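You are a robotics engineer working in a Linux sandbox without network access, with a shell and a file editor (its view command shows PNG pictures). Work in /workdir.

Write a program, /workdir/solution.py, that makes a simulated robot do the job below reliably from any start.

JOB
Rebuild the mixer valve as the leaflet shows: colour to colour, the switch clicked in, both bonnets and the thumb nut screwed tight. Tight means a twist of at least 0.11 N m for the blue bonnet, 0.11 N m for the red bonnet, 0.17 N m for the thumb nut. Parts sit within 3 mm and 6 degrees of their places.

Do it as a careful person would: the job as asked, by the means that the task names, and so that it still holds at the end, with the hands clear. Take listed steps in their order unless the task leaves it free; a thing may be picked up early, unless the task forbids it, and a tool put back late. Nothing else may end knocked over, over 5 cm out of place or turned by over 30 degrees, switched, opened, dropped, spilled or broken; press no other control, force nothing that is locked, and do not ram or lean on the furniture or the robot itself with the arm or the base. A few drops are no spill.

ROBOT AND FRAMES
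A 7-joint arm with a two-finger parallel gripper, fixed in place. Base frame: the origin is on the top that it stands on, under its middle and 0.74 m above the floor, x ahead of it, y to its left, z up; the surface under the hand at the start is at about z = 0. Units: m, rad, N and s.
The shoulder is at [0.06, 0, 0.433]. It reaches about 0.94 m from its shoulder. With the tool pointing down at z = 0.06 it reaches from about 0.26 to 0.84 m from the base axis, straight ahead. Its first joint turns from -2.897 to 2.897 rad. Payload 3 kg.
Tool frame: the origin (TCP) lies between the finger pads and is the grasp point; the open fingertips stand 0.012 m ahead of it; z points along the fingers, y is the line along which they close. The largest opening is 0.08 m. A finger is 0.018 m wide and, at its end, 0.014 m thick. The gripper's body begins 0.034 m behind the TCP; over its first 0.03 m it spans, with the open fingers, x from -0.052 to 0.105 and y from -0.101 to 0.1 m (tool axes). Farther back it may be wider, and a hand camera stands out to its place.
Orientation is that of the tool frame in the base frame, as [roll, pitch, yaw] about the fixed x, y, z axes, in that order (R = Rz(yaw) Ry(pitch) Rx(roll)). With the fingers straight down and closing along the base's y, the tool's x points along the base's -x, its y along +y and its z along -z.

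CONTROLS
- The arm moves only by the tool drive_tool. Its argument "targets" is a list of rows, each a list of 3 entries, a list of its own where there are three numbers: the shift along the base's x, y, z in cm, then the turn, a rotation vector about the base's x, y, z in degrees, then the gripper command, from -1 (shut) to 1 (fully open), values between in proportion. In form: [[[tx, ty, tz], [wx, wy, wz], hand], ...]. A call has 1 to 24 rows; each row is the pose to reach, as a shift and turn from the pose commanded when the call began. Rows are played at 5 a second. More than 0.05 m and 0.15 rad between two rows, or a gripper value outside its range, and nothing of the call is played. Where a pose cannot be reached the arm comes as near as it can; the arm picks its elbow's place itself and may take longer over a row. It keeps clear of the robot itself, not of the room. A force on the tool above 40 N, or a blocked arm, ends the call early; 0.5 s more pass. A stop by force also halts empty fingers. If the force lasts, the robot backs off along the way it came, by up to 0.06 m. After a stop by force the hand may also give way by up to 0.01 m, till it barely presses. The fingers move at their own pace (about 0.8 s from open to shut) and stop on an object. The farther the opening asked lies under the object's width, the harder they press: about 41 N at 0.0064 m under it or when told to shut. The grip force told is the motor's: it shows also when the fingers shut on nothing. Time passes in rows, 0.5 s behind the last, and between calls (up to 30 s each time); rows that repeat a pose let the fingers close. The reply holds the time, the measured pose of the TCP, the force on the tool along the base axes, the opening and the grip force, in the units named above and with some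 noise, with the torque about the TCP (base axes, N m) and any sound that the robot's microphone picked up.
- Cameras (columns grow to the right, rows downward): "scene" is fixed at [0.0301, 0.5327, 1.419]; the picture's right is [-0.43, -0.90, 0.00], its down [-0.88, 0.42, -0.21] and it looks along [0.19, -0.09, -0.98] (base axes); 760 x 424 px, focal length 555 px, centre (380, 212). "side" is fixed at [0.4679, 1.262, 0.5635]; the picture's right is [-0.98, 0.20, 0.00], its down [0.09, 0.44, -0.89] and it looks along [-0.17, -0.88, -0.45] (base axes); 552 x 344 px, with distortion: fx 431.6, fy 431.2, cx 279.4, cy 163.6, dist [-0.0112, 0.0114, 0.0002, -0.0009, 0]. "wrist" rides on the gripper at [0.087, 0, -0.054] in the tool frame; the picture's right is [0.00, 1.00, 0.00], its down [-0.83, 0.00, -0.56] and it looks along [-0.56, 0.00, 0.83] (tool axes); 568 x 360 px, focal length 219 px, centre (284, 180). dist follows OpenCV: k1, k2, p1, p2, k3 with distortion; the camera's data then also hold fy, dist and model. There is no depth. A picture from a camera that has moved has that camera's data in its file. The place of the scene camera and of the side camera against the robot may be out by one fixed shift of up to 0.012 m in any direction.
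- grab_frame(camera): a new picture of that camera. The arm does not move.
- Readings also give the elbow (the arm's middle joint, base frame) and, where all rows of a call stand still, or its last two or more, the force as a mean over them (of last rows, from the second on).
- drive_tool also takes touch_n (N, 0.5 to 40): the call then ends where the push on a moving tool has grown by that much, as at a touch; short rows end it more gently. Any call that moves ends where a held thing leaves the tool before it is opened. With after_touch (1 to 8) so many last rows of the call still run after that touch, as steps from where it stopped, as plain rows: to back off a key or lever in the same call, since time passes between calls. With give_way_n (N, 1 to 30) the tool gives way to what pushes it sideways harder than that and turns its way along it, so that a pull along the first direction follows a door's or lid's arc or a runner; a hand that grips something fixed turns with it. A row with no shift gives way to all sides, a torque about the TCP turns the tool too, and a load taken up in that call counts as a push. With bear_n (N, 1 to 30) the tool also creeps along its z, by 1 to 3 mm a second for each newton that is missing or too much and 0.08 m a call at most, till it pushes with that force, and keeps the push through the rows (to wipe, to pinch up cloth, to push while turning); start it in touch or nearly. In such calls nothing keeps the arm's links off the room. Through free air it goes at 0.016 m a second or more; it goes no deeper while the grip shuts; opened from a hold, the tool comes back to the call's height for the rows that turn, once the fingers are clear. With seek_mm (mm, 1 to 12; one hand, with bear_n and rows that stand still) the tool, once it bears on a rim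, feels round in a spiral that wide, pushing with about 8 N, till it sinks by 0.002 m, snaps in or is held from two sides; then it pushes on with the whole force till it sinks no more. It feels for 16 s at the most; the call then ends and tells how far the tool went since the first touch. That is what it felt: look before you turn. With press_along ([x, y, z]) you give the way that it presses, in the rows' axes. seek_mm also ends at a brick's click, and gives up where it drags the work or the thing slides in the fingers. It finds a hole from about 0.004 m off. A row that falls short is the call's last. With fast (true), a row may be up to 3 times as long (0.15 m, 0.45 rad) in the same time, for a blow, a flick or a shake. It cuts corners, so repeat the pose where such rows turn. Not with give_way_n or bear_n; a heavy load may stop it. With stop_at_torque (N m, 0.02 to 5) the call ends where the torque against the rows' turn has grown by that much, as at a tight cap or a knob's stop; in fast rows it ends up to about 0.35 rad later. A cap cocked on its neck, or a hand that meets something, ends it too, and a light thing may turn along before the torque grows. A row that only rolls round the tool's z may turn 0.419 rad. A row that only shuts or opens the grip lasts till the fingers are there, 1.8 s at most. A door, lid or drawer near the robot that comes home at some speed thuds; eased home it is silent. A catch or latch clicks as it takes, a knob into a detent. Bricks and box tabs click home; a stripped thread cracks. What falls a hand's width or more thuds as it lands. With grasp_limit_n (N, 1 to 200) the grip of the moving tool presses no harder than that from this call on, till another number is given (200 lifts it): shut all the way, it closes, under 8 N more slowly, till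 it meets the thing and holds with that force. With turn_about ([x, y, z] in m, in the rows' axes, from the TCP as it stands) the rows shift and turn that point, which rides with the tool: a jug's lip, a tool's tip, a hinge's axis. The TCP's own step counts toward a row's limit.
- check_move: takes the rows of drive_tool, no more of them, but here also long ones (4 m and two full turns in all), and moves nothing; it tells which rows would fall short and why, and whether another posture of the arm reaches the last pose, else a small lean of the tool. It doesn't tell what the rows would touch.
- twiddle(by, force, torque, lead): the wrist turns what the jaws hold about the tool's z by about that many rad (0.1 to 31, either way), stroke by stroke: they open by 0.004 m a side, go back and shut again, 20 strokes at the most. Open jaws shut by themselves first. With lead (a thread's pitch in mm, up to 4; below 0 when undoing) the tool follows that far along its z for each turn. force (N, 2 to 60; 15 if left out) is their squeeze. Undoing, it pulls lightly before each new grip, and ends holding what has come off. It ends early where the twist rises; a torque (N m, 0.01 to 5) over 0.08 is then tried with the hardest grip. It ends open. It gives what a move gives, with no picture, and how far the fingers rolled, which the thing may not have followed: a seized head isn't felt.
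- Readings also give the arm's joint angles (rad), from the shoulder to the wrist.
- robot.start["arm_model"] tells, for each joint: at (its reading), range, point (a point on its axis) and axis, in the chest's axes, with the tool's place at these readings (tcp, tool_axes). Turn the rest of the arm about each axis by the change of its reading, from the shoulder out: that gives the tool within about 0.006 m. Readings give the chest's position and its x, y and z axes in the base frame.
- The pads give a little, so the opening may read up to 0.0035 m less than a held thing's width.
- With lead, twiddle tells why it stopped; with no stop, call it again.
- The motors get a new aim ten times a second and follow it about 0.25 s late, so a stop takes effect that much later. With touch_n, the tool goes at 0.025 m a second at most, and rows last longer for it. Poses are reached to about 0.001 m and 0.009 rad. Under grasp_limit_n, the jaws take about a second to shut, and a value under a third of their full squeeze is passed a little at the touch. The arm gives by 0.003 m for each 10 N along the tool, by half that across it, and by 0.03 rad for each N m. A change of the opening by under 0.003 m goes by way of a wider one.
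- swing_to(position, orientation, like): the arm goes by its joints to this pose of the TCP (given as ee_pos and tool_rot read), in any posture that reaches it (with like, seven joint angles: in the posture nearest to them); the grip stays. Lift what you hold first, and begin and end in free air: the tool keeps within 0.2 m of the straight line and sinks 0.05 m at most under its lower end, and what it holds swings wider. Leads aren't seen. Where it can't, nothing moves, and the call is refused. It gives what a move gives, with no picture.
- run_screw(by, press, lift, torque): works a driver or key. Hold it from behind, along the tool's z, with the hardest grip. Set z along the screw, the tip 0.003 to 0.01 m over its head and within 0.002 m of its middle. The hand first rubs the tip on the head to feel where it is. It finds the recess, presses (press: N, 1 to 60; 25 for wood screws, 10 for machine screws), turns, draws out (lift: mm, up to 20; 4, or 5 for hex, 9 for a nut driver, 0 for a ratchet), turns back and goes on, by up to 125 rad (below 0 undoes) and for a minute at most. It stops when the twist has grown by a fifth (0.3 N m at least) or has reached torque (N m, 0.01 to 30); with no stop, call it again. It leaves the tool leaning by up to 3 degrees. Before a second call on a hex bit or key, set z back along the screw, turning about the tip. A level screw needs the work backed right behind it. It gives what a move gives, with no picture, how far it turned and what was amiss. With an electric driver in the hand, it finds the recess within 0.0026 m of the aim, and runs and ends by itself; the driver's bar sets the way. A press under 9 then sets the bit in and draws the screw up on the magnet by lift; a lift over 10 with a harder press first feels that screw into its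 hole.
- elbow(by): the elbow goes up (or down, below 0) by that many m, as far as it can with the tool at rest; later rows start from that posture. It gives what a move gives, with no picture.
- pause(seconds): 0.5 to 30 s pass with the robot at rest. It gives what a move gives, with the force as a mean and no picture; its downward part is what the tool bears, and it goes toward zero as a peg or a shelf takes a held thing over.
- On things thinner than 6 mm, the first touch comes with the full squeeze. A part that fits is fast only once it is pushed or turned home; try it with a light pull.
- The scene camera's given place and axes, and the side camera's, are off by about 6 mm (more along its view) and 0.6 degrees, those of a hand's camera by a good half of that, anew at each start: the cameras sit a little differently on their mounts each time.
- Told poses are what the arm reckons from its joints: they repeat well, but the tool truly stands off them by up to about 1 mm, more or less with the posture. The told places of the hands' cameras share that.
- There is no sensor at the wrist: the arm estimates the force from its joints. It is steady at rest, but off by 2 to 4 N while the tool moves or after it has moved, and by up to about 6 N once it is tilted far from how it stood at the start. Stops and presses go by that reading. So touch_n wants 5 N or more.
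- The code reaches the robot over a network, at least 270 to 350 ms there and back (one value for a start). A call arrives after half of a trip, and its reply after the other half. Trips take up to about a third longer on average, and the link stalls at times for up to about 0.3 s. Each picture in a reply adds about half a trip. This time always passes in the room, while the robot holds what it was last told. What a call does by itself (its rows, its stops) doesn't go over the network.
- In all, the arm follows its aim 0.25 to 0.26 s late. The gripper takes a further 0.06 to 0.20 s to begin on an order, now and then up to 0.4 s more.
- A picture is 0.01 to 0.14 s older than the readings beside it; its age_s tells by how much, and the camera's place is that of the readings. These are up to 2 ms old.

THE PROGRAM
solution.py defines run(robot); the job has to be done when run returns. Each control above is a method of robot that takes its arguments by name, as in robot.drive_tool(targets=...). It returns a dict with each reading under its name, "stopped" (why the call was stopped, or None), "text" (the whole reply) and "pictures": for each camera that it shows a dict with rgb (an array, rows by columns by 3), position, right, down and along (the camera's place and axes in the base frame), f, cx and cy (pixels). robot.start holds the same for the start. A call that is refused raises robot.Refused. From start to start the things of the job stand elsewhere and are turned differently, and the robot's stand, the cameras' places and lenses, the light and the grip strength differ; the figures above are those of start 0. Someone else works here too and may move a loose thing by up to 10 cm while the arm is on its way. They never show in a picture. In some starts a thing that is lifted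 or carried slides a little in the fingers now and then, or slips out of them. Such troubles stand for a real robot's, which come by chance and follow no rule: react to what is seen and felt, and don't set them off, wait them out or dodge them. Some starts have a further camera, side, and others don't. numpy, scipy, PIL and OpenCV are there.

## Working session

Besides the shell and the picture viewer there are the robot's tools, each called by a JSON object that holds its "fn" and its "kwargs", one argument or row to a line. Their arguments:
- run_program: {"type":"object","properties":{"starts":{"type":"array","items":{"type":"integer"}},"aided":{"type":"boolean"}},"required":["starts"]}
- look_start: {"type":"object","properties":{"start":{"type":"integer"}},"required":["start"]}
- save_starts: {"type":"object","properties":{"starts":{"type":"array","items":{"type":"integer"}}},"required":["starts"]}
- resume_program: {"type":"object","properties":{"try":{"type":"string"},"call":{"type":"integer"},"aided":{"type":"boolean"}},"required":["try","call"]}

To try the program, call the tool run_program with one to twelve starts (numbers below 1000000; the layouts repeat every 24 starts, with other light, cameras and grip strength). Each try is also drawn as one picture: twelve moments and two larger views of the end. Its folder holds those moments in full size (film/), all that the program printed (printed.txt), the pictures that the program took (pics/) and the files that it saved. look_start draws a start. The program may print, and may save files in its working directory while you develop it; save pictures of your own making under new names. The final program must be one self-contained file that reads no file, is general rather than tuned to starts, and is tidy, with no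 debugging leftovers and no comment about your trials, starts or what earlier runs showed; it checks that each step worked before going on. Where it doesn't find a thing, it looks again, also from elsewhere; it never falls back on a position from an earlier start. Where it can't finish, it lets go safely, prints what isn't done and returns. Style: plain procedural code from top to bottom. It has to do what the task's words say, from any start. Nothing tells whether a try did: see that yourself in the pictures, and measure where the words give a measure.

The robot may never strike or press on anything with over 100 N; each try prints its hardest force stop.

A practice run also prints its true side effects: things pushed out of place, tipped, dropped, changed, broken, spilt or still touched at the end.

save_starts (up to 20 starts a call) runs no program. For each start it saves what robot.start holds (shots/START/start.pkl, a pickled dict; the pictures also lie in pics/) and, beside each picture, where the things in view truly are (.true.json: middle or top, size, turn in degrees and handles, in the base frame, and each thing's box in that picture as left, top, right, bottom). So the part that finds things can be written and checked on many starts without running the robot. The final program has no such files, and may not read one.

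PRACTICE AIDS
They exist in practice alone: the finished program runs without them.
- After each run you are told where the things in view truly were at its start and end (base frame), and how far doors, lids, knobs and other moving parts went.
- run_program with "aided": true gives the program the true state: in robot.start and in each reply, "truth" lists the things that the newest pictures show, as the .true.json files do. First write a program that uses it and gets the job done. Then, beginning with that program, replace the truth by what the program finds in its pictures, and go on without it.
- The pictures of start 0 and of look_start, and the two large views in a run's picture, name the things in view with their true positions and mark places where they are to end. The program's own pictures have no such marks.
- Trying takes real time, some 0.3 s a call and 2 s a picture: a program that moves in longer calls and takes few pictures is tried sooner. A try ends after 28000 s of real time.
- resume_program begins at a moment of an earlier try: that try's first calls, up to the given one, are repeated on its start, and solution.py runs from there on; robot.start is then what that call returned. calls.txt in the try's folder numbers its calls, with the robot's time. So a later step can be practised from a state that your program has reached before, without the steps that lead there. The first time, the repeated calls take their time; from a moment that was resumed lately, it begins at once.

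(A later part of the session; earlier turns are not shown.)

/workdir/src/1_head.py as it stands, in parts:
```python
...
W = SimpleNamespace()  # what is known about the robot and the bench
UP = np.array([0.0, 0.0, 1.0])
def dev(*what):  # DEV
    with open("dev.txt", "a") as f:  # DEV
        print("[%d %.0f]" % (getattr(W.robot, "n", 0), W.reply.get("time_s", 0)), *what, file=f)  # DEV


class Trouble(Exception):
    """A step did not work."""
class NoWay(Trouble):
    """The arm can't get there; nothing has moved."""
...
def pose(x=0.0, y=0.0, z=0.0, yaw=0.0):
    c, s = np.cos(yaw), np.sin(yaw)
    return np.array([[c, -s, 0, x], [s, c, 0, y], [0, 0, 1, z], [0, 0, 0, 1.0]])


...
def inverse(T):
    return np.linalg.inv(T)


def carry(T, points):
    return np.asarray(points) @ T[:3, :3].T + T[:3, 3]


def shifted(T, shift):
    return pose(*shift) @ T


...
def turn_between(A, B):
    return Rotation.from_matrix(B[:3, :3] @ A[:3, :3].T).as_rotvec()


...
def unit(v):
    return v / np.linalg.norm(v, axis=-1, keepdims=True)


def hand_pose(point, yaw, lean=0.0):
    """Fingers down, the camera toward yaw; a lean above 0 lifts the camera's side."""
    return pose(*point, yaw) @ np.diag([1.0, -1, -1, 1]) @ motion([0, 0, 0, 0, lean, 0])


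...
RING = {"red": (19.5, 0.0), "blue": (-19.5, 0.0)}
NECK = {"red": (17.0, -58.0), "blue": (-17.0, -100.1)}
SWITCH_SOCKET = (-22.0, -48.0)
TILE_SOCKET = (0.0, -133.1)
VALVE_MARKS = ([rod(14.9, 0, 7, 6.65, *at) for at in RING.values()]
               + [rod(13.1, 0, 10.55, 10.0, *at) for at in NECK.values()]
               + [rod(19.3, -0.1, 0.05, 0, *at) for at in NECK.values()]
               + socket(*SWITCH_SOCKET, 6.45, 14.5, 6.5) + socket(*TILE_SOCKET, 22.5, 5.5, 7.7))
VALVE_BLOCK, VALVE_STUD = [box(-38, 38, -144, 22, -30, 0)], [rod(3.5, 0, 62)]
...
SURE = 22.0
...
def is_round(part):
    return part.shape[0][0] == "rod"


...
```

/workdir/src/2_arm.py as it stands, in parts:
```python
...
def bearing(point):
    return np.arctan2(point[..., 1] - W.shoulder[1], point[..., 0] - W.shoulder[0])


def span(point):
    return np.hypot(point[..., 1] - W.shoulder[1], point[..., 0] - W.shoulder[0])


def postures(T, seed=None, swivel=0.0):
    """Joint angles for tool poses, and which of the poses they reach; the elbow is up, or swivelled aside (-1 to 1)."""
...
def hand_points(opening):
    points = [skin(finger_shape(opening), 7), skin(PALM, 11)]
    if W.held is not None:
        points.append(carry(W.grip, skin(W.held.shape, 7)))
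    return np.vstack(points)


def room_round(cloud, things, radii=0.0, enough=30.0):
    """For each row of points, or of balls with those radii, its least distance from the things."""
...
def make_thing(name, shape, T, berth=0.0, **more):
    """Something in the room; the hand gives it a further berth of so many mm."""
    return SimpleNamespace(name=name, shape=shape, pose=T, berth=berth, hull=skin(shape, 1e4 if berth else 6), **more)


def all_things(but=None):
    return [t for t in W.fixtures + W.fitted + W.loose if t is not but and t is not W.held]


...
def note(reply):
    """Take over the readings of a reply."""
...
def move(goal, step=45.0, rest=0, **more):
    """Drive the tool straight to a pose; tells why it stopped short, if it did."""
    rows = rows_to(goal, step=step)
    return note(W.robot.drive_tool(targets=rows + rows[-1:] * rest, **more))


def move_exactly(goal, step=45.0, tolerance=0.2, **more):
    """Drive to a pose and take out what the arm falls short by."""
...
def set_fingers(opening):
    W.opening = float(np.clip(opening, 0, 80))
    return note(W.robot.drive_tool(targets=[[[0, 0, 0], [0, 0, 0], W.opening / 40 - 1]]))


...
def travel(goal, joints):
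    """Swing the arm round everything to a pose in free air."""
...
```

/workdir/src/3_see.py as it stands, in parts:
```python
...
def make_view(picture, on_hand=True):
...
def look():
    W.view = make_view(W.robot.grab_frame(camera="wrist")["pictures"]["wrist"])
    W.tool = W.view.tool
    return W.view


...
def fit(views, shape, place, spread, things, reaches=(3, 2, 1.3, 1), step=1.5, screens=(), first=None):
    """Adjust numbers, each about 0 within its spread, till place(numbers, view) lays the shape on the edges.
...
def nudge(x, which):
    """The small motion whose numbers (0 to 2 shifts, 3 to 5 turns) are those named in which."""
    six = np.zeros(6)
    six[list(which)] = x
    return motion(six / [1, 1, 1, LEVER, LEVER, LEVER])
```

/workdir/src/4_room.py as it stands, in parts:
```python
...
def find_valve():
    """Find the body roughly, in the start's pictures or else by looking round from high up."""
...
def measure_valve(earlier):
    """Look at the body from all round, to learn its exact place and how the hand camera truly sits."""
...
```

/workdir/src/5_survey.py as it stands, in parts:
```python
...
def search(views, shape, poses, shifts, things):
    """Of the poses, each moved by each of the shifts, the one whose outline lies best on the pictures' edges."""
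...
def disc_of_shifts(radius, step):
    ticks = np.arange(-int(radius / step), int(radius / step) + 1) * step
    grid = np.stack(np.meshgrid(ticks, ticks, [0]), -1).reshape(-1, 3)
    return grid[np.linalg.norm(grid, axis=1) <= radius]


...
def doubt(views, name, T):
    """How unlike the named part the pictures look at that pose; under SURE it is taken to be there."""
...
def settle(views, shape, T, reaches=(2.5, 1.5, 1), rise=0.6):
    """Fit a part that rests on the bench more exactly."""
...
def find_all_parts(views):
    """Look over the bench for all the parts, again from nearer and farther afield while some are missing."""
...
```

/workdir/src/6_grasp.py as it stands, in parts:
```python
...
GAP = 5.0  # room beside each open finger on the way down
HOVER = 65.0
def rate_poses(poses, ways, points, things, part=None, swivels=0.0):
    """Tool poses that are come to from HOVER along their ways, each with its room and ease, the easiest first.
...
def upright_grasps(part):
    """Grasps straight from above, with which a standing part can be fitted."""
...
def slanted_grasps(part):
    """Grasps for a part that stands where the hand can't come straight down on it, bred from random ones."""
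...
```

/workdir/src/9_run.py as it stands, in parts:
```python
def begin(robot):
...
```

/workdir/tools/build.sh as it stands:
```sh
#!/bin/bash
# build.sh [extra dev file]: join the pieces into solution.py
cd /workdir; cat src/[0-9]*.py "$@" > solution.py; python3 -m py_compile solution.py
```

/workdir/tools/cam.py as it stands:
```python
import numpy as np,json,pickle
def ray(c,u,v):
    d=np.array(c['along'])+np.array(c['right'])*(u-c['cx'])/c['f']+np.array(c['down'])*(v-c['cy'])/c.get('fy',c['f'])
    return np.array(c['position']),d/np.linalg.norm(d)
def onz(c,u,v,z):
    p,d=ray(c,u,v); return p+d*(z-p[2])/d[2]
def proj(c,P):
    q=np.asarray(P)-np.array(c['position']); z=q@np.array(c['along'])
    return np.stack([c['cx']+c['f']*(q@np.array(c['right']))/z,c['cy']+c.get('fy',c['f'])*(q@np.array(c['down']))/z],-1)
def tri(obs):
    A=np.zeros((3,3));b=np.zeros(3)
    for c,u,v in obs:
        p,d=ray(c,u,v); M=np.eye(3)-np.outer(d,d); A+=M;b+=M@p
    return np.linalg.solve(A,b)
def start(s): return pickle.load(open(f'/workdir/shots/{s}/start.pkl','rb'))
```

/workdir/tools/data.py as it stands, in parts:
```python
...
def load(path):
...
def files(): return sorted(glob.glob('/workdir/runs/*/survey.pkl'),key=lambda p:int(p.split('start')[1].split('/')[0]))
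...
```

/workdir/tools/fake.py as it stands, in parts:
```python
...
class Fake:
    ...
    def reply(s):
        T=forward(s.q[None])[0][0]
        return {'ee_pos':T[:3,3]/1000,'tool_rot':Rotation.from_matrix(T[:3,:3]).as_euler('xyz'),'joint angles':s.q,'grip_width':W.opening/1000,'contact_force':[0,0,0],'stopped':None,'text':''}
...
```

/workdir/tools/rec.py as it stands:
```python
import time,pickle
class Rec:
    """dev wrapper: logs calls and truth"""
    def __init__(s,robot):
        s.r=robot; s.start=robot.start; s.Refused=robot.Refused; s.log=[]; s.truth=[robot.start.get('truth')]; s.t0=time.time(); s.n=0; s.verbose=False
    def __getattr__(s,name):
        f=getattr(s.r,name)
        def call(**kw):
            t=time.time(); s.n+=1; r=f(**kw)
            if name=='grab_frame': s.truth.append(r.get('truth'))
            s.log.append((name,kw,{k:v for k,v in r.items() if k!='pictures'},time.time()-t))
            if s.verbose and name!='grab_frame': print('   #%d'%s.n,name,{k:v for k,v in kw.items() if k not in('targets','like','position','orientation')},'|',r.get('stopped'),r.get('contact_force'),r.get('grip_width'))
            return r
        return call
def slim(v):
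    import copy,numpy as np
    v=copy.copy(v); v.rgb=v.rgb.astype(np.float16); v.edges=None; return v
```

```bash
cd /workdir; cat > src/7_take.py <<'E'
# ---------------------------------------------------------------- taking and putting down

def still_there(part, view):
    """Fit a loose part anew near where it was last seen; False if the picture doesn't show it there."""
    _, T = search([view], part.shape, [part.pose], disc_of_shifts(5, 1), all_things(but=part))
    T, match = settle([view], part.shape, T, rise=0.3)
    unlike = doubt([view], part.name, T)
    dev("  there", part.name, (T - part.pose)[:3, 3].round(2), "match %.2f doubt %.1f" % (match, unlike))
    if unlike > 3 * SURE:
        return False
    part.pose = T
    return True


def measure_in_hand(view, spread):
    """Fit the held part's pose in the fingers; tells how far it has changed and how well the picture shows it."""
    def place(x, view):
        return view.tool @ nudge(x, range(6)) @ W.grip

    x, match = fit([view], W.held.shape, place, spread, [], (2.5, 1.5, 1, 1), 0.7)
    W.grip = nudge(x, range(6)) @ W.grip
    dev("  in hand", x.round(2), "match %.2f" % match, "foot", W.grip[:3, 3].round(2), "axis", W.grip[:3, 2].round(3))
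    return x, match


def take(part, plan):
    """Grasp a loose part as planned and lift it."""
    grip = inverse(part.pose) @ plan.pose
    set_fingers(plan.opening)
    travel(shifted(plan.pose, plan.way * HOVER), plan.joints)
    above = look()
    if not still_there(part, above):
        raise Trouble(f"the {part.name} is no longer where it was")
    goal = part.pose @ grip
    move(shifted(goal, plan.way * 30))
    stopped = move_exactly(goal, 8, 0.4, touch_n=8)
    if stopped:
        raise Trouble(f"the fingers met something beside the {part.name}")
    part.pose, match = settle([above, look()], part.shape, part.pose, (1.5, 1, 1), 1.0)
    dev("  between", (inverse(W.tool) @ part.pose @ grip)[:3, 3].round(2), "z %.2f match %.2f" % (part.pose[2, 3], match))
    set_fingers(0)
    dev("  shut", W.width, W.reply["grip_force"], W.force)
    if abs(W.width + 1 - plan.width) > 3:
        raise Trouble(f"the fingers did not close on the {part.name}")
    view = look()
    W.held, W.grip = part, inverse(view.tool) @ part.pose
    W.loose.remove(part)
    measure_in_hand(view, [1, 2, 0.15, 1.5, 1.5, 2])
    if move(shifted(W.tool, plan.way * HOVER), 15):
        raise Trouble(f"the {part.name} slipped")


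def let_go(room=3.0):
    set_fingers(W.width + 1 + 2 * room)
    part, W.held = W.held, None
    part.pose = W.tool @ W.grip
    return part


def free_spots(part):
    """Places on the open bench within easy reach, the best first."""
    spots = W.bench[(span(W.bench) > 370) & (span(W.bench) < 680)]
    others = [thing for thing in W.loose if thing is not part]
    room = np.minimum(room_round(spots[:, None] + UP * 10, others, enough=60.0) + 45,
                      room_round(spots[:, None] + UP * [[30], [60], [90]], W.stand + W.fixtures, enough=105.0))
    return spots[np.argsort(np.linalg.norm(spots - W.tool[:3, 3], axis=1) / 25 - room)]


def put_down():
    """Stand the held part on a free spot of the bench, where the hand can come straight down on it."""
    part = W.held
    for spot in free_spots(part)[:60:4]:
        stands = [pose(*spot[:2], 0.3, yaw) for yaw in np.arange(16) * np.pi / 8]
        poses = [T @ inverse(W.grip) for T in stands]
        for plan in rate_poses(poses, [unit(3 * UP - T[:3, 2]) for T in poses], hand_points(W.width + 12), all_things())[:3]:
            W.held, part.pose = None, stands[plan.index]
            good = plan.room > 3 and upright_grasps(part)
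            W.held = part
            if good:
                travel(shifted(plan.pose, plan.way * HOVER), plan.joints)
                measure_in_hand(look(), [1, 0.3, 0.15, 1, 1.5, 1])
                goal = stands[plan.index] @ inverse(W.grip)
                move(shifted(goal, UP * 6), 15)
                stopped = move(shifted(goal, -UP * 1.0), 1.5, touch_n=5)
                dev("  down", stopped, (W.tool - goal)[:3, 3].round(2), W.force)
                W.loose.append(let_go(GAP))
                part.pose = stands[plan.index]
                move(shifted(W.tool, plan.way * HOVER), 15)
                return
    raise Trouble(f"there is no free spot for the {part.name}")


def fetch(part):
    """End with the part held for fitting, after standing it in a better place if need be."""
    for _ in range(3):
        if plans := upright_grasps(part):
            return take(part, plans[0])
        restage(part)
    raise Trouble(f"the {part.name} can't be taken")


def restage(part):
    plans = slanted_grasps(part)
    dev("restage", part.name, [(round(p.room, 1), round(p.ease, 1), p.joints.round(2), p.pose[:3, 2].round(2)) for p in plans[:1]])
    if not plans:
        raise Trouble(f"the {part.name} can't be reached")
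    take(part, plans[0])
    put_down()


E
cat > src/8_fit.py <<'E'
# ---------------------------------------------------------------- fitting

# The leaflet's steps: the part, its place on the valve, the heights of its foot as it enters, as it is let go and as it ends.
STEPS = ([("switch", SWITCH_SOCKET, 6.5, 0, 0)]
         + [("sleeve", at, 10.6, 0, 0) for at in NECK.values()]
         + [("piston", at, 30, 22.5, 0) for at in NECK.values()]
         + [("spring", at, 30, 21.5, 18) for at in NECK.values()]
         + [(f"{colour} bonnet", at, 36, 0, 0) for colour, at in NECK.items()]
         + [("core", at, 7, 0, 0) for at in RING.values()]
         + [("tube", at, 30, 7, 7) for at in RING.values()]
         + [(f"{colour} coil", at, 45, 7, 7) for colour, at in RING.items()]
         + [("yoke", (0, 0), 50, 27, 27), ("nut", (0, 0), 62, 44, 44), ("tile", TILE_SOCKET, 7.7, 0, 0)])


def seat_yaws(part):
    return np.arange(12) * np.pi / 6 if is_round(part) else np.array([0, np.pi]) + np.pi / 2 * (part.name == "switch")


def valve_from_here(view):
    """The valve's pose as this picture shows it, which takes out the arm's error in this posture."""
    def place(x, view=None):
        return W.valve.pose @ nudge(x, (0, 1, 2, 5))

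    screens = W.fitted + [make_thing("held", W.held.shape, view.tool @ W.grip)] * (W.held is not None)
    x, match = fit([view], VALVE_MARKS + VALVE_BLOCK, place, [1, 1, 0.7, 0.3], screens, (3, 2, 1.3, 1), 1.0, VALVE_STUD)
    dev("  valve", x.round(2), "match %.2f" % match)
    return place(x)


def bring_over(at, enter, release):
    """Carry the held part over its place and line it up; gives the tool's pose with the part's foot on the deck."""
    part = W.held
    seats = [pose(*at, 0, yaw) for yaw in seat_yaws(part)]
    poses = [shifted(W.valve.pose @ seat @ inverse(W.grip), UP * release) for seat in seats]
    W.held = None
    plans = rate_poses(poses, [UP] * len(poses), hand_points(W.width + 7), all_things())
    W.held = part
    dev("  plans", [(p.index, round(p.room, 1), round(p.ease, 1)) for p in plans[:4]])
    if not plans:
        raise NoWay(f"the arm can't hold the {part.name} over its place")
    seat, high = seats[plans[0].index], shifted(plans[0].pose, UP * (enter - release + 40))
    travel(high, postures([high], plans[0].joints)[0][0])
    move(shifted(high, UP * -33), 15)
    view = look()
    measure_in_hand(view, [1, 0.3, 0.15, 1, 1.5, 1])
    return valve_from_here(view) @ seat @ inverse(W.grip)


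def insert(at, enter, release, end):
    part = W.held
    home = bring_over(at, enter, release)
    move_exactly(shifted(home, UP * (enter + 3)))
    stopped = move(shifted(home, UP * (release - 1.5 * (release == end))), 2, touch_n=6)
    dev("  in", stopped, (W.tool - home)[:3, 3].round(2), W.force, W.reply["text"].replace("\n", " | ")[-160:])
    return home


E
cat > tools/devlib.py <<'E'
import sys,time,pickle,os,json
import numpy as np
from rec import Rec,slim
np.set_printoptions(precision=2,suppress=True,linewidth=200,legacy='1.25')
def checkpoint(W,tag,**more):
    d={k:v for k,v in vars(W).items() if k not in('robot','guesses')}; d['view']=slim(W.view); d['reply']={k:v for k,v in W.reply.items() if k!='pictures'}
    d['more']=more; d['n']=W.robot.n
    pickle.dump(d,open('ck_%s.pkl'%tag,'wb'))
def resume(W,robot):
    if not os.path.exists('/workdir/tmp/resume.txt'): return None
    d=pickle.load(open(open('/workdir/tmp/resume.txt').read().strip(),'rb'))
    vars(W).update(d); W.robot=robot; robot.n=d['n']; return d['more']
def truth_of(robot):
    t=robot.truth[-1]; return t['things'] if isinstance(t,dict) else t or []
E
cat > dev/a1.py <<'E'
def run(robot):
    import sys; sys.path.insert(0,'/workdir/tools')
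    from devlib import Rec,checkpoint,resume,truth_of
    robot=Rec(robot); more=resume(W,robot)
    if more is None:
        begin(robot); missing=find_all_parts(measure_valve(find_valve())); more=dict(step=0); dev('missing',missing)
    for k in range(more['step'],7):
        checkpoint(W,str(k),step=k); dev('== STEP',k,STEPS[k])
        name,at,enter,release,end=STEPS[k]
        part=min((p for p in W.loose if p.name==name),key=lambda p:abs(span(p.pose[:3,3])-500))
        fetch(part)
        home=insert(at,enter,release,end)
        if name=='switch':
            st=move(shifted(W.tool,-UP*8),1,touch_n=20); dev('  push',st,(W.tool-home)[:3,3],W.force,W.reply['text'])
            move(shifted(W.tool,UP*max(0,home[2,3]-W.tool[2,3])))
        look()
        let_go(); part.pose=W.valve.pose@pose(*at,end,seat_yaws(part)[0]); W.fitted.append(part)
        move(shifted(W.tool,UP*50),15); look()
        dev('  truth',[(t['name'],carry(inverse(W.valve.pose),np.array(t['centre'])*1000).round(1)) for t in truth_of(robot) if name in t['name']])
    checkpoint(W,'7',step=7); dev('end')
E
rm -f tmp/resume.txt; tools/build.sh dev/a1.py; python3 -c "
import sys; sys.path.insert(0,'tools')
from data import *
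d=load(files()[0]); print(d['truth'][-1] if not isinstance(d['truth'][-1],list) else d['truth'][-1][:2])"
```

```text
[{'name': 'ceramic sleeve', 'centre': [0.301, 0.427, 0.015], 'size': [0.019, 0.019, 0.03], 'yaw': -117.0, 'tilt': 0, 'foot_top_z': [0.0, 0.03]}, {'name': 'white piston', 'centre': [0.533, 0.554, 0.009], 'size': [0.012, 0.012, 0.018], 'yaw': -100.0, 'tilt': 0, 'foot_top_z': [0.0, 0.018]}]
```

{"fn": "run_program", "kwargs": {
  "starts": [0],
  "aided": true
}}

```text
start 0: the program crashed; ended at 177 s after 89 calls; force stops 0; side effects: valve sleeve blue is still touched; picture: runs/010_start0/film.png
truly, at the start (base frame, m): ceramic sleeve middle [0.301, 0.427, 0.015], turned -117.0 degrees; white piston middle [0.533, 0.554, 0.009], turned -100.0 degrees; flow spring middle [0.543, 0.612, 0.009], turned -104.0 degrees; steel core middle [0.519, 0.367, 0.015], turned -145.0 degrees; brass tube middle [0.625, 0.456, 0.019], turned -106.0 degrees; blue coil middle [0.519, 0.29, 0.016], turned -161.0 degrees; ceramic sleeve middle [0.238, 0.389, 0.015], turned -104.0 degrees; white piston middle [0.165, 0.292, 0.009], turned -166.0 degrees; steel core middle [0.193, 0.382, 0.015], turned -135.0 degrees; brass tube middle [0.153, 0.21, 0.019], turned -132.0 degrees; red coil middle [0.478, 0.203, 0.016], turned -158.0 degrees; steel yoke middle [0.629, 0.377, 0.009], turned -145.0 degrees; cola tile middle [0.284, 0.05, 0.014], turned -133.0 degrees; blue bonnet middle [0.434, 0.453, 0.02], turned -151.0 degrees; red bonnet middle [0.298, 0.201, 0.02], turned -102.0 degrees; thumb nut middle [0.588, 0.649, 0.007], turned -164.0 degrees
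truly, at the end (base frame, m): ceramic sleeve middle [0.301, 0.427, 0.015], turned -117.0 degrees; white piston middle [0.533, 0.554, 0.009], turned -100.0 degrees; flow spring middle [0.543, 0.612, 0.009], turned -104.0 degrees; steel core middle [0.519, 0.367, 0.015], turned -145.0 degrees; brass tube middle [0.625, 0.456, 0.019], turned -106.0 degrees; blue coil middle [0.519, 0.29, 0.016], turned -161.0 degrees; ceramic sleeve middle [0.238, 0.389, 0.015], turned -104.0 degrees; white piston middle [0.165, 0.292, 0.009], turned -166.0 degrees; steel core middle [0.193, 0.382, 0.015], turned -135.0 degrees; brass tube middle [0.153, 0.21, 0.019], turned -132.0 degrees; red coil middle [0.478, 0.203, 0.016], turned -158.0 degrees; steel yoke middle [0.629, 0.377, 0.009], turned -145.0 degrees; cola tile middle [0.284, 0.05, 0.014], turned -133.0 degrees; blue bonnet middle [0.434, 0.453, 0.02], turned -151.0 degrees; red bonnet middle [0.298, 0.201, 0.02], turned -102.0 degrees; thumb nut middle [0.588, 0.649, 0.007], turned -164.0 degrees
Traceback (most recent call last):
  File "solution.py", line 1245, in run
    fetch(part)
    ~~~~~^^^^^^
  File "solution.py", line 1157, in fetch
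    restage(part)
    ~~~~~~~^^^^^^
  File "solution.py", line 1166, in restage
    take(part, plans[0])
    ~~~~^^^^^^^^^^^^^^^^
  File "solution.py", line 1106, in take
    W.loose.remove(part)
    ~~~~~~~~~~~~~~^^^^^^
ValueError: The truth value of an array with more than one element is ambiguous. Use a.any() or a.all()
```

```bash
cd /workdir; cat runs/010_start0/dev.txt; ls runs/010_start0; tail -5 runs/010_start0/calls.txt
```

```text
[15 24] valve [409.26 297.87  90.04] -134.92 [ 0.06 -1.55 -1.84  0.22  0.24 -0.38] [ 1.04 -0.73 -2.75  0.54 -0.16 -0.66] 0.6750444037045644
[35 58] survey 17 [] (9.5, 'tube')
[35 58] missing []
[35 58] == STEP 0 ('switch', (-22.0, -48.0), 6.5, 0, 0)
[35 58] restage switch [(8.8, 8.3, array([ 0.93,  0.46,  0.02,  2.74,  0.18, -0.05, -0.18]), array([-0.  , -0.01, -1.  ]))]
[39 98]   there switch [ 0.27  0.43 -0.23] match 0.69 doubt 2.6
[41 102]    off [-0.02 -0.18 -0.55] [ 0.09 -0.25 -0.15] None
[42 103]    off [0.08 0.12 0.85] [ 0.14 -0.29 -0.15] None
[43 104]    off [-0.22 -0.18 -0.65] [-0.21  0.41 -0.09] None
[44 104]   between [-1.2   0.92  0.04] z -1.29 match 0.66
[45 106]   shut 27.2 41.1 [ 1.3 -0.9  0.5]
[46 106]   in hand [-0.33 -1.02 -0.02 -1.24 -1.85  1.13] match 0.66 foot [-2.55 -0.03 19.05] axis [ 0.03 -0.01 -1.  ]
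[49 110]   in hand [-0.77  0.07 -0.04  0.01  0.3   0.01] match 0.21 foot [-3.27  0.05 19.02] axis [ 0.03 -0.01 -1.  ]
[51 114]   down stopped in row 4: the force on the tool changed by as much as was asked; the commanded pose now lies on the row's line, as far along as the tool got [-0.09  0.42  4.19] [ 0.2 -1.2  2. ]
[56 123]   there switch [-1.18 -2.28 -0.07] match 0.61 doubt 15.5
[58 126]    off [-0.39 -0.03 -0.53] [0.31 0.17 0.1 ] None
[59 128]    off [-0.29 -0.43 -0.23] [-0.36 -0.02  0.05] None
[60 129]    off [0.71 0.67 0.37] [ 0.19 -0.21  0.1 ] None
[61 129]   between [-1.    0.09  0.29] z -0.33 match 0.59
[62 131]   shut 11.1 41.3 [ 0.6 -1.  -0.3]
[63 131]   in hand [ 0.11 -0.8  -0.02 -1.22  0.37  1.82] match 0.45 foot [-0.86 -0.35 23.85] axis [-0.   -0.02 -1.  ]
[64 133]   plans [(0, 3.6, 4.3), (1, 2.5, 0.8)]
[68 141]   in hand [ 1.38  0.03  0.03 -0.5   0.13  0.96] match 0.49 foot [ 0.55 -0.21 23.88] axis [-0.   -0.02 -1.  ]
[68 141]   valve [ 0.13  0.15  0.08 -0.04] match 0.62
[69 142]    off [-0.48  1.07  0.01] [ 0.14 -0.14  0.  ] None
[70 144]    off [ 0.32 -0.23  0.11] [ 0.26 -0.17  0.  ] None
[71 145]    off [-0.78  0.57 -0.29] [-0.23  0.06  0.  ] None
[72 146]   in stopped in row 3: the force on the tool changed by as much as was asked; the commanded pose now lies on the row's line, as far along as the tool got [-0.48  0.87  8.21] [ 0.8 -0.1  1.6] .0, 1.0]] | stopped in row 3: the force on the tool changed by as much as was asked; the commanded pose now lies on the row's line, as far along as the tool got
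[73 149]   push None [-1.08  1.57  1.41] [-2.4  1.   2.7] time_s: 148.8
ee_pos: [0.3906, 0.3489, 0.1154]
tool_rot: [-3.123, 0.002, 2.386]
contact_force: [-2.4, 1.0, 2.7]
ft_torque: [0.31, 0.2, 0.18]
grip_width: 0.0111
grip_force: 41.0
joint angles: [0.813, 0.482, -0.002, 2.403, -0.003, 0.276, 1.571]
elbow: [0.2109, 0.1599, 0.6749]
joints allow a turn about the tool's z of: [1.222, -5.934]
chest position: [0.0001, -0.0, 0.433]
chest axes: [[1.0, 0.0, 0.0], [0.0, 1.0, 0.0], [0.0, 0.0, 1.0]]
heard: snap
[78 154]   truth []
[78 154] == STEP 1 ('sleeve', (17.0, -58.0), 10.6, 0, 0)
[78 154] restage sleeve [(8.5, 8.3, array([ 1.24,  0.71, -0.03,  1.99, -0.49,  0.9 , -0.42]), array([ 0.23, -0.48, -0.85]))]
[82 168]   there sleeve [-0.08 -0.18 -0.14] match 0.73 doubt 4.2
[84 172]    off [ 0.69 -0.74 -0.19] [ 0.05 -0.05 -0.04] None
[85 173]    off [-1.21  0.16  0.01] [-0.11  0.15  0.21] None
[86 174]    off [0.19 0.46 0.21] [-0.11  0.15  0.21] None
[87 174]   between [-0.58  0.19  0.14] z -1.84 match 0.76
[88 176]   shut 18.1 40.3 [ 0.7 -2.2  0.1]
calls.txt
ck_0.pkl
ck_1.pkl
dev.txt
film
film.png
pics
printed.txt
solution.py
85 173.0 s drive_tool
86 174.0 s drive_tool
87 174.4 s grab_frame
88 176.0 s drive_tool
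89 176.4 s grab_frame
```

```bash
cd /workdir; cat > dev/a2.py <<'E'
def run(robot):
    import sys; sys.path.insert(0,'/workdir/tools')
    from devlib import Rec,checkpoint,resume,truth_of
    robot=Rec(robot); more=resume(W,robot)
    T=hand_pose((420,300,190),3.9); travel(T,postures([T])[0][0]); T0=W.tool.copy()
    def call(tag,rows,**kw):
        st=note(robot.drive_tool(targets=[[[a/10 for a in r],[0,0,0],1] for r in rows],**kw))
        dev(tag,rows[-1],len(rows),(W.tool-T0)[:3,3],np.degrees(turn_between(T0,W.tool)),W.force,st)
    dev((T0-T)[:3,3],np.degrees(turn_between(T,T0)))
    for i in range(4): call('zero',[[0,0,0]])
    for i in range(2):
        note(robot.pause(seconds=1)); dev('pause',(W.tool-T0)[:3,3],W.force)
    for i in range(6): call('x',[[0.3,0,0]])
    for i in range(6): call('x',[[-0.3,0,0]])
    for i in range(3): call('rest',[[0,0,0]]*6)
    for i in range(3):
        call('down',[[0,0,-10],[0,0,-20]]); call('up',[[0,0,10],[0,0,20]])
    for i in range(2):
        call('down',[[0,0,-k*2] for k in range(1,11)]); call('up',[[0,0,k*2] for k in range(1,11)])
    for i in range(2):
        call('down',[[0,0,-k*2] for k in range(1,11)],touch_n=10); call('up',[[0,0,k*2] for k in range(1,11)],touch_n=10)
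    for i in range(3):
        v=look(); dev('look',(W.tool-T0)[:3,3],np.degrees(turn_between(T0,W.tool)))
E
echo /workdir/runs/010_start0/ck_0.pkl > tmp/resume.txt; tools/build.sh dev/a2.py
```

```text
(no output)
```

{"fn": "resume_program", "kwargs": {
  "try": "010_start0",
  "call": 35
}}

```text
start 0: the program ran to its end; ended at 123 s after 39 calls; force stops 0; side effects: none; picture: runs/011_start0/film.png
truly, at the start (base frame, m): ceramic sleeve middle [0.301, 0.427, 0.015], turned -117.0 degrees; white piston middle [0.533, 0.554, 0.009], turned -100.0 degrees; flow spring middle [0.543, 0.612, 0.009], turned -104.0 degrees; steel core middle [0.519, 0.367, 0.015], turned -145.0 degrees; brass tube middle [0.625, 0.456, 0.019], turned -106.0 degrees; blue coil middle [0.519, 0.29, 0.016], turned -161.0 degrees; ceramic sleeve middle [0.238, 0.389, 0.015], turned -104.0 degrees; white piston middle [0.165, 0.292, 0.009], turned -166.0 degrees; steel core middle [0.193, 0.382, 0.015], turned -135.0 degrees; brass tube middle [0.153, 0.21, 0.019], turned -132.0 degrees; red coil middle [0.478, 0.203, 0.016], turned -158.0 degrees; steel yoke middle [0.629, 0.377, 0.009], turned -145.0 degrees; cola tile middle [0.284, 0.05, 0.014], turned -133.0 degrees; blue bonnet middle [0.434, 0.453, 0.02], turned -151.0 degrees; red bonnet middle [0.298, 0.201, 0.02], turned -102.0 degrees; thumb nut middle [0.588, 0.649, 0.007], turned -164.0 degrees
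truly, at the end (base frame, m): ceramic sleeve middle [0.301, 0.427, 0.015], turned -117.0 degrees; white piston middle [0.533, 0.554, 0.009], turned -100.0 degrees; flow spring middle [0.543, 0.612, 0.009], turned -104.0 degrees; steel core middle [0.519, 0.367, 0.015], turned -145.0 degrees; brass tube middle [0.625, 0.456, 0.019], turned -106.0 degrees; blue coil middle [0.519, 0.29, 0.016], turned -161.0 degrees; ceramic sleeve middle [0.238, 0.389, 0.015], turned -104.0 degrees; white piston middle [0.165, 0.292, 0.009], turned -166.0 degrees; steel core middle [0.193, 0.382, 0.015], turned -135.0 degrees; brass tube middle [0.153, 0.21, 0.019], turned -132.0 degrees; red coil middle [0.478, 0.203, 0.016], turned -158.0 degrees; steel yoke middle [0.629, 0.377, 0.009], turned -145.0 degrees; cola tile middle [0.284, 0.05, 0.014], turned -133.0 degrees; blue bonnet middle [0.434, 0.453, 0.02], turned -151.0 degrees; red bonnet middle [0.298, 0.201, 0.02], turned -102.0 degrees; thumb nut middle [0.588, 0.649, 0.007], turned -164.0 degrees
```

```bash
cd /workdir; cat $(ls -d runs/* | tail -1)/dev.txt
```

```text
[36 64] [-0.4 -0.3 -0.5] [ 0.14 -0.11 -0.05]
[37 65] zero [0, 0, 0] 1 [ 0.1  0.1 -0.1] [-0.03  0.05  0.11] [ 0.1 -1.1  0.6] None
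[38 66] zero [0, 0, 0] 1 [0.1 0.1 0. ] [-0.03  0.05  0.11] [-0.3 -0.7  0.2] None
[39 67] zero [0, 0, 0] 1 [0.1 0.1 0. ] [-0.03  0.05  0.11] [-0.5 -0.5  0. ] None
[40 68] zero [0, 0, 0] 1 [0.1 0.1 0. ] [-0.03  0.05  0.11] [-0.3 -0.6  0.2] None
[41 70] pause [0.1 0.1 0. ] [-0.7 -1.   0.1]
[42 72] pause [0.1 0.1 0. ] [-0.8 -1.4  0.1]
[43 73] x [0.3, 0, 0] 1 [0.1 0.1 0. ] [-0.03  0.05  0.11] [-0.7 -1.   0.2] None
[44 74] x [0.3, 0, 0] 1 [ 0.9 -0.1  0.2] [-0.03  0.05  0.11] [-0.2 -0.9 -1.3] None
[45 75] x [0.3, 0, 0] 1 [ 0.9 -0.1  0.2] [-0.03  0.05  0.11] [ 0.2 -0.3 -1.2] None
[46 76] x [0.3, 0, 0] 1 [1.1 0.4 0.1] [-0.03  0.05  0.11] [ 0.  -1.  -1.2] None
[47 77] x [0.3, 0, 0] 1 [1.3 0.3 0.3] [-0.03  0.05  0.11] [ 1.1 -0.8 -0.1] None
[48 78] x [0.3, 0, 0] 1 [ 2.2 -0.2  0.1] [-0.03  0.05  0.11] [ 0.4 -1.6 -0.9] None
[49 79] x [-0.3, 0, 0] 1 [ 2.2 -0.2  0.1] [-0.03  0.05  0.11] [ 0.6 -1.6 -0.8] None
[50 80] x [-0.3, 0, 0] 1 [1.2 0.2 0. ] [-0.03  0.05  0.11] [ 1.4 -1.3 -1.1] None
[51 81] x [-0.3, 0, 0] 1 [1.3 0.2 0. ] [-0.03  0.05  0.11] [ 0.7 -1.6 -1. ] None
[52 82] x [-0.3, 0, 0] 1 [1.2 0.2 0. ] [-0.03  0.05  0.11] [ 0.7 -0.6 -0.5] None
[53 84] x [-0.3, 0, 0] 1 [1.3 0.2 0. ] [-0.03  0.05  0.11] [ 0.2 -1.2 -0.1] None
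[54 84] x [-0.3, 0, 0] 1 [0.4 0.8 0. ] [-0.03  0.05  0.11] [ 0.3 -1.4  0.2] None
[55 87] rest [0, 0, 0] 6 [0.5 0.7 0. ] [-0.03  0.05  0.11] [ 0.3 -1.   0.2] None
[56 89] rest [0, 0, 0] 6 [0.5 0.7 0. ] [-0.03  0.05  0.11] [ 0.3 -1.4  0.3] None
[57 91] rest [0, 0, 0] 6 [0.5 0.7 0. ] [-0.03  0.05  0.11] [-0.3 -1.1  0.1] None
[58 92] down [0, 0, -20] 2 [  0.8   0.4 -19.1] [0.01 0.01 0.11] [ 0.1 -1.   0. ] None
[59 93] up [0, 0, 20] 2 [0.  0.1 0.3] [-0.03  0.05  0.11] [ 0.  -0.4 -0.6] None
[60 94] down [0, 0, -20] 2 [  0.4   0.5 -19.3] [0.01 0.01 0.11] [ 0.5 -1.4 -0.4] None
[61 96] up [0, 0, 20] 2 [-0.1  0.3  0.2] [-0.03  0.05  0.11] [ 1.5 -1.  -0.1] None
[62 97] down [0, 0, -20] 2 [  0.    0.6 -19.3] [0.01 0.01 0.11] [ 0.1 -0.9  0. ] None
[63 98] up [0, 0, 20] 2 [ 0.4 -0.4  0.4] [0.01 0.01 0.11] [-0.1 -0.8 -1.1] None
[64 101] down [0, 0, -20] 10 [  1.    0.7 -19.4] [0.01 0.01 0.11] [ 0.4 -1.1 -0.1] None
[65 104] up [0, 0, 20] 10 [ 0.4 -0.2  0.3] [0.01 0.01 0.11] [ 0.1 -1.3  0.1] None
[66 107] down [0, 0, -20] 10 [  0.6   0.2 -19.8] [0.01 0.01 0.11] [ 0.1 -1.7  0.1] None
[67 109] up [0, 0, 20] 10 [0.3 0.1 0.7] [0.01 0.01 0.11] [ 1.1 -0.8 -0.9] None
[68 112] down [0, 0, -20] 10 [  0.5   0.5 -19.6] [0.01 0.01 0.11] [-0.2 -0.9  0.3] None
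[69 115] up [0, 0, 20] 10 [0.2 0.  0.4] [0.01 0.01 0.11] [-0.2 -0.7 -0.2] None
[70 118] down [0, 0, -20] 10 [  0.8   0.2 -19.5] [0.01 0.01 0.11] [ 0.2 -1.5 -0.8] None
[71 121] up [0, 0, 20] 10 [0.4 0.3 0.2] [-0.03  0.05  0.11] [ 0.1 -0.3 -0.7] None
[72 121] look [ 0.98 -0.28 -0.09] [-0.05  0.09  0.05]
[73 121] look [ 0.98 -0.28 -0.09] [-0.05  0.09  0.05]
[74 121] look [ 0.98 -0.28 -0.09] [-0.05  0.09  0.05]
```

```bash
cd /workdir; cat > dev/a2.py <<'E'
def run(robot):
    import sys; sys.path.insert(0,'/workdir/tools')
    from devlib import Rec,checkpoint,resume,truth_of
    robot=Rec(robot); more=resume(W,robot)
    T=hand_pose((420,300,150),3.9); travel(T,postures([T])[0][0]); T0=T; total=np.zeros(3)
    def call(tag,rows,**kw):
        st=note(robot.drive_tool(targets=[[[a/10 for a in r],[0,0,0],1] for r in rows],**kw)); E=W.tool.copy(); total[:]+=rows[-1]
        v=look()
        x,match=fit([v],VALVE_MARKS+VALVE_BLOCK,lambda x,view:pose(*x[:3])@W.valve.pose@nudge(x[3:],(5,)),[1,1,0.7,0.3],[],(3,2,1.3,1),1.0,VALVE_STUD)
        dev(tag,total,'ee',(E-T0)[:3,3]-total,'cam',(W.tool-T0)[:3,3]-total,np.degrees(turn_between(T0,W.tool)),'valve',x,st)
    call('zero',[[0,0,0]])
    for i in range(5): call('x',[[0.3,0,0]])
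    for i in range(5): call('x',[[-0.3,0,0]])
    for i in range(3): call('y',[[0,0.3,0]])
    for i in range(2):
        call('down',[[0,0,-10],[0,0,-20]]); call('up',[[0,0,10],[0,0,20]])
    for i in range(1):
        call('down',[[0,0,-k*2] for k in range(1,11)]); call('up',[[0,0,k*2] for k in range(1,11)])
    for i in range(1):
        call('down',[[0,0,-k*2] for k in range(1,11)],touch_n=10); call('up',[[0,0,k*2] for k in range(1,11)],touch_n=10)
    call('far',[[0,-40,0],[0,-80,0]]); call('back',[[0,40,0],[0,80,0]])
E
tools/build.sh dev/a2.py
```

```text
(no output)
```

{"fn": "resume_program", "kwargs": {
  "try": "010_start0",
  "call": 35
}}

```text
start 0: the program ran to its end; ended at 114 s after 49 calls; force stops 0; side effects: none; picture: runs/012_start0/film.png
truly, at the start (base frame, m): ceramic sleeve middle [0.301, 0.427, 0.015], turned -117.0 degrees; white piston middle [0.533, 0.554, 0.009], turned -100.0 degrees; flow spring middle [0.543, 0.612, 0.009], turned -104.0 degrees; steel core middle [0.519, 0.367, 0.015], turned -145.0 degrees; brass tube middle [0.625, 0.456, 0.019], turned -106.0 degrees; blue coil middle [0.519, 0.29, 0.016], turned -161.0 degrees; ceramic sleeve middle [0.238, 0.389, 0.015], turned -104.0 degrees; white piston middle [0.165, 0.292, 0.009], turned -166.0 degrees; steel core middle [0.193, 0.382, 0.015], turned -135.0 degrees; brass tube middle [0.153, 0.21, 0.019], turned -132.0 degrees; red coil middle [0.478, 0.203, 0.016], turned -158.0 degrees; steel yoke middle [0.629, 0.377, 0.009], turned -145.0 degrees; cola tile middle [0.284, 0.05, 0.014], turned -133.0 degrees; blue bonnet middle [0.434, 0.453, 0.02], turned -151.0 degrees; red bonnet middle [0.298, 0.201, 0.02], turned -102.0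 degrees; thumb nut middle [0.588, 0.649, 0.007], turned -164.0 degrees
truly, at the end (base frame, m): ceramic sleeve middle [0.301, 0.427, 0.015], turned -117.0 degrees; white piston middle [0.533, 0.554, 0.009], turned -100.0 degrees; flow spring middle [0.543, 0.612, 0.009], turned -104.0 degrees; steel core middle [0.519, 0.367, 0.015], turned -145.0 degrees; brass tube middle [0.625, 0.456, 0.019], turned -106.0 degrees; blue coil middle [0.519, 0.29, 0.016], turned -161.0 degrees; ceramic sleeve middle [0.238, 0.389, 0.015], turned -104.0 degrees; white piston middle [0.165, 0.292, 0.009], turned -166.0 degrees; steel core middle [0.193, 0.382, 0.015], turned -135.0 degrees; brass tube middle [0.153, 0.21, 0.019], turned -132.0 degrees; red coil middle [0.478, 0.203, 0.016], turned -158.0 degrees; steel yoke middle [0.629, 0.377, 0.009], turned -145.0 degrees; cola tile middle [0.284, 0.05, 0.014], turned -133.0 degrees; blue bonnet middle [0.434, 0.453, 0.02], turned -151.0 degrees; red bonnet middle [0.298, 0.201, 0.02], turned -102.0 degrees; thumb nut middle [0.588, 0.649, 0.007], turned -164.0 degrees
```

```bash
cd /workdir; cat $(ls -d runs/* | tail -1)/dev.txt
```

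```text
[38 65] zero [0. 0. 0.] ee [ 0.3  0.  -0.5] cam [ 0.76 -0.36 -0.82] [-0.22  0.08 -0.18] valve [ 0.16  0.25 -0.21  0.18] None
[40 67] x [0.3 0.  0. ] ee [ 0.   0.  -0.5] cam [ 0.46 -0.37 -0.82] [-0.22  0.08 -0.18] valve [ 0.12  0.24 -0.22  0.14] None
[42 69] x [0.6 0.  0. ] ee [-0.3  0.  -0.5] cam [ 0.16 -0.37 -0.82] [-0.22  0.08 -0.18] valve [ 0.16  0.3  -0.24  0.18] None
[44 70] x [0.9 0.  0. ] ee [-0.6 -0.1 -0.5] cam [-0.14 -0.37 -0.82] [-0.22  0.08 -0.18] valve [ 0.15  0.29 -0.24  0.17] None
[46 72] x [1.2 0.  0. ] ee [ 0.1 -0.6 -0.7] cam [ 0.23 -1.   -1.09] [-0.26  0.11 -0.17] valve [-0.14  0.04 -0.45  0.13] None
[48 74] x [1.5 0.  0. ] ee [-0.2 -0.6 -0.6] cam [-0.07 -0.99 -1.09] [-0.26  0.11 -0.17] valve [-0.15  0.03 -0.47  0.12] None
[50 76] x [1.2 0.  0. ] ee [ 0.1 -0.6 -0.6] cam [ 0.23 -1.   -1.09] [-0.26  0.11 -0.17] valve [-0.17  0.02 -0.48  0.09] None
[52 77] x [0.9 0.  0. ] ee [ 0.4 -0.6 -0.6] cam [ 0.53 -0.99 -1.09] [-0.26  0.11 -0.17] valve [-0.14  0.07 -0.49  0.14] None
[54 79] x [0.6 0.  0. ] ee [-0.4  0.1 -0.5] cam [ 0.21 -0.64 -0.76] [-0.23  0.1  -0.15] valve [ 0.16 -0.05 -0.14  0.21] None
[56 80] x [0.3 0.  0. ] ee [ 0.   0.  -0.5] cam [ 0.52 -0.76 -0.77] [-0.24  0.11 -0.15] valve [ 0.13 -0.1  -0.12  0.2 ] None
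[58 82] x [-0.  0.  0.] ee [ 0.3  0.  -0.5] cam [ 0.82 -0.76 -0.77] [-0.24  0.11 -0.15] valve [ 0.13 -0.11 -0.13  0.2 ] None
[60 84] y [-0.   0.3  0. ] ee [ 0.3 -0.3 -0.5] cam [ 0.82 -1.06 -0.77] [-0.24  0.11 -0.16] valve [ 0.14 -0.1  -0.13  0.18] None
[62 86] y [-0.   0.6  0. ] ee [ 0.3 -0.6 -0.5] cam [ 0.82 -1.36 -0.77] [-0.24  0.11 -0.15] valve [ 0.14 -0.09 -0.14  0.18] None
[64 87] y [-0.   0.9  0. ] ee [ 0.   0.1 -0.3] cam [ 0.53 -0.66 -0.96] [-0.23  0.11 -0.17] valve [-0.03  0.11 -0.26  0.16] None
[66 89] down [ -0.    0.9 -20. ] ee [0.2 0.2 0.3] cam [ 0.64 -0.37 -0.36] [-0.23  0.11 -0.17] valve [ 0.12  0.06 -0.13  0.12] None
[68 91] up [-0.   0.9  0. ] ee [-0.1 -0.1 -0.1] cam [ 0.25 -0.57 -1.05] [-0.24  0.09 -0.17] valve [-0.14  0.06 -0.53  0.15] None
[70 93] down [ -0.    0.9 -20. ] ee [ 0.1 -0.  -0.1] cam [ 0.24 -0.79 -0.58] [-0.25  0.11 -0.17] valve [-0.1  -0.09 -0.19  0.2 ] None
[72 95] up [-0.   0.9  0. ] ee [ 0.  -0.1 -0.4] cam [ 0.53 -0.55 -0.85] [-0.22  0.1  -0.16] valve [ 0.06  0.09 -0.34  0.12] None
[74 98] down [ -0.    0.9 -20. ] ee [0.  0.1 0.2] cam [ 0.64 -0.55 -0.44] [-0.21  0.1  -0.17] valve [ 0.27 -0.02 -0.19  0.16] None
[76 102] up [-0.   0.9  0. ] ee [-0.1 -0.   0.2] cam [ 0.47 -0.77 -0.42] [-0.22  0.08 -0.18] valve [ 0.12 -0.01 -0.21  0.11] None
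[78 105] down [ -0.    0.9 -20. ] ee [-0.2  0.1  0. ] cam [ 0.23 -0.65 -0.44] [-0.22  0.1  -0.16] valve [ 0.07  0.   -0.12  0.11] None
[80 109] up [-0.   0.9  0. ] ee [-0.1 -0.   0.2] cam [ 0.34 -0.65 -0.93] [-0.22  0.09 -0.16] valve [ 0.12  0.06 -0.52  0.18] None
[82 111] far [ -0.  -79.1   0. ] ee [-0.2 -0.4 -0.1] cam [ 0.03 -0.65 -0.82] [-0.07  0.04 -0.11] valve [-0.09  0.31 -0.2   0.21] None
[84 113] back [-0.   0.9  0. ] ee [-0.3 -0.2 -0.1] cam [ 1.06 -1.29 -0.64] [-0.08  0.05 -0.05] valve [ 0.08  0.02 -0.29  0.12] None
```

```bash
cd /workdir; cat > dev/a2.py <<'E'
def run(robot):
    import sys; sys.path.insert(0,'/workdir/tools')
    from devlib import Rec,checkpoint,resume,truth_of
    robot=Rec(robot); more=resume(W,robot)
    T=hand_pose((420,300,150),3.9); travel(T,postures([T])[0][0]); T0=T; total=np.zeros(3)
    B=pose(yaw=bearing(T[:3,3]))[:3,:3]   # radial, tangential, up
    rng=np.random.default_rng(0)
    def call(rows,**kw):
        rows=np.array(rows)@B.T
        st=note(robot.drive_tool(targets=[[list(r/10),[0,0,0],1] for r in rows],**kw)); E=W.tool.copy(); total[:]+=rows[-1]
        v=look()
        x,match=fit([v],VALVE_MARKS+VALVE_BLOCK,lambda x,view:pose(*x[:3])@W.valve.pose@nudge(x[3:],(5,)),[1,1,0.7,0.3],[],(3,2,1.3,1),1.0,VALVE_STUD)
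        return np.r_[((W.tool-T0)[:3,3]-total-x[:3])@B,x[:3]@B,((E-T0)[:3,3]-total)@B]
    for tag,pat in (('updown',[[0,0,6],[0,0,3],[0,0,0]]),('side',[[0,-4,6],[0,-4,6],[0,-2,3],[0,0,0]]),('slow side',[[0,-3,6],[0,-3,6],[0,-2,4],[0,-1,2],[0,0,0],[0,0,0]]),('decay',[[0,2.5,6],[0,-2,5],[0,1.5,4],[0,-1,3],[0,0.5,1.5],[0,0,0]])):
        E=[]
        for i in range(8):
            c=np.r_[rng.normal(0,0.7,2),0]; E.append(call(np.array(pat)+c))
        E=np.array(E); dev(tag,'mean',E.mean(0),'std',E.std(0),'\n   tang',E[:,1],'rad',E[:,0])
E
tools/build.sh dev/a2.py
```

```text
(no output)
```

{"fn": "resume_program", "kwargs": {
  "try": "010_start0",
  "call": 35
}}

```text
start 0: the program ran to its end; ended at 142 s after 65 calls; force stops 0; side effects: none; picture: runs/013_start0/film.png
truly, at the start (base frame, m): ceramic sleeve middle [0.301, 0.427, 0.015], turned -117.0 degrees; white piston middle [0.533, 0.554, 0.009], turned -100.0 degrees; flow spring middle [0.543, 0.612, 0.009], turned -104.0 degrees; steel core middle [0.519, 0.367, 0.015], turned -145.0 degrees; brass tube middle [0.625, 0.456, 0.019], turned -106.0 degrees; blue coil middle [0.519, 0.29, 0.016], turned -161.0 degrees; ceramic sleeve middle [0.238, 0.389, 0.015], turned -104.0 degrees; white piston middle [0.165, 0.292, 0.009], turned -166.0 degrees; steel core middle [0.193, 0.382, 0.015], turned -135.0 degrees; brass tube middle [0.153, 0.21, 0.019], turned -132.0 degrees; red coil middle [0.478, 0.203, 0.016], turned -158.0 degrees; steel yoke middle [0.629, 0.377, 0.009], turned -145.0 degrees; cola tile middle [0.284, 0.05, 0.014], turned -133.0 degrees; blue bonnet middle [0.434, 0.453, 0.02], turned -151.0 degrees; red bonnet middle [0.298, 0.201, 0.02], turned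 -102.0 degrees; thumb nut middle [0.588, 0.649, 0.007], turned -164.0 degrees
truly, at the end (base frame, m): ceramic sleeve middle [0.301, 0.427, 0.015], turned -117.0 degrees; white piston middle [0.533, 0.554, 0.009], turned -100.0 degrees; flow spring middle [0.543, 0.612, 0.009], turned -104.0 degrees; steel core middle [0.519, 0.367, 0.015], turned -145.0 degrees; brass tube middle [0.625, 0.456, 0.019], turned -106.0 degrees; blue coil middle [0.519, 0.29, 0.016], turned -161.0 degrees; ceramic sleeve middle [0.238, 0.389, 0.015], turned -104.0 degrees; white piston middle [0.165, 0.292, 0.009], turned -166.0 degrees; steel core middle [0.193, 0.382, 0.015], turned -135.0 degrees; brass tube middle [0.153, 0.21, 0.019], turned -132.0 degrees; red coil middle [0.478, 0.203, 0.016], turned -158.0 degrees; steel yoke middle [0.629, 0.377, 0.009], turned -145.0 degrees; cola tile middle [0.284, 0.05, 0.014], turned -133.0 degrees; blue bonnet middle [0.434, 0.453, 0.02], turned -151.0 degrees; red bonnet middle [0.298, 0.201, 0.02], turned -102.0 degrees; thumb nut middle [0.588, 0.649, 0.007], turned -164.0 degrees
```

```bash
cd /workdir; cat $(ls -d runs/* | tail -1)/dev.txt
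```

```text
[52 80] updown mean [-0.22 -0.66 -0.09  0.06 -0.02 -0.29 -0.14 -0.04  0.3 ] std [0.22 0.23 0.11 0.04 0.15 0.06 0.28 0.23 0.11] 
   tang [-0.85 -0.94 -0.78 -0.88 -0.38 -0.59 -0.28 -0.54] rad [ 0.01 -0.29 -0.16 -0.01 -0.17 -0.08 -0.4  -0.7 ]
[68 99] side mean [-0.24 -0.66 -0.3  -0.01  0.   -0.29 -0.01  0.2  -0.08] std [0.18 0.28 0.23 0.14 0.05 0.07 0.26 0.33 0.2 ] 
   tang [-1.11 -1.12 -0.6  -0.45 -0.45 -0.42 -0.38 -0.74] rad [ 0.04 -0.31  0.04 -0.25 -0.31 -0.42 -0.48 -0.25]
[84 120] slow side mean [-0.32 -1.06 -0.17  0.07  0.04 -0.32 -0.14 -0.31  0.14] std [0.15 0.17 0.17 0.1  0.07 0.06 0.18 0.2  0.2 ] 
   tang [-0.68 -1.   -1.08 -1.01 -1.18 -1.09 -1.16 -1.31] rad [-0.62 -0.47 -0.31 -0.19 -0.16 -0.3  -0.18 -0.33]
[100 142] decay mean [-0.27 -0.78 -0.21  0.2   0.06 -0.32 -0.05 -0.05  0.01] std [0.1  0.23 0.23 0.11 0.13 0.08 0.28 0.24 0.26] 
   tang [-0.99 -0.52 -0.57 -0.44 -0.85 -0.83 -0.85 -1.15] rad [-0.1  -0.36 -0.4  -0.21 -0.3  -0.2  -0.22 -0.4 ]
```

```bash
cd /workdir; cat > tmp/t16.py <<'E'
import sys; sys.path.insert(0,'/workdir/tools')
from fake import *
X=[]
for n in range(24):
    s=start(n); note(s); v=make_view(s['pictures']['wrist']); D=inverse(W.tool)@v.tool
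    X.append(np.r_[D[:3,3],np.degrees(Rotation.from_matrix(D[:3,:3]).as_rotvec())])
X=np.array(X); print(X[:8]); print(X.mean(0),X.std(0))
E
python3 tmp/t16.py; python3 - <<'E'
import json; print(open('/workdir/start0/pics/000_wrist.json').read())
E
```

```text
[[-0.8  -1.    0.4  -0.    0.11  0.08]
 [-0.87  0.73  1.15 -0.06  0.03 -0.1 ]
 [-1.04 -0.09  0.96 -0.02  0.17 -0.11]
 [-0.21 -0.78  0.49  0.03 -0.01  0.02]
 [-0.34 -0.14  0.54  0.05 -0.04  0.03]
 [-0.03 -0.09  0.16  0.1  -0.03  0.03]
 [-0.73  0.24  0.45  0.06 -0.03  0.08]
 [-0.98 -0.05  0.44  0.04  0.02  0.07]]
[-0.66  0.05  0.61 -0.    0.02  0.  ] [0.55 0.51 0.39 0.06 0.07 0.07]
{"position": [0.3991, 0.1538, 0.4593], "right": [0.0008, 1.0, -0.0005], "down": [0.8269, -0.0003, 0.5623], "along": [0.5623, -0.001, -0.8269], "f": 219.3, "cx": 284.0, "cy": 180.0, "age_s": 0.035}
```

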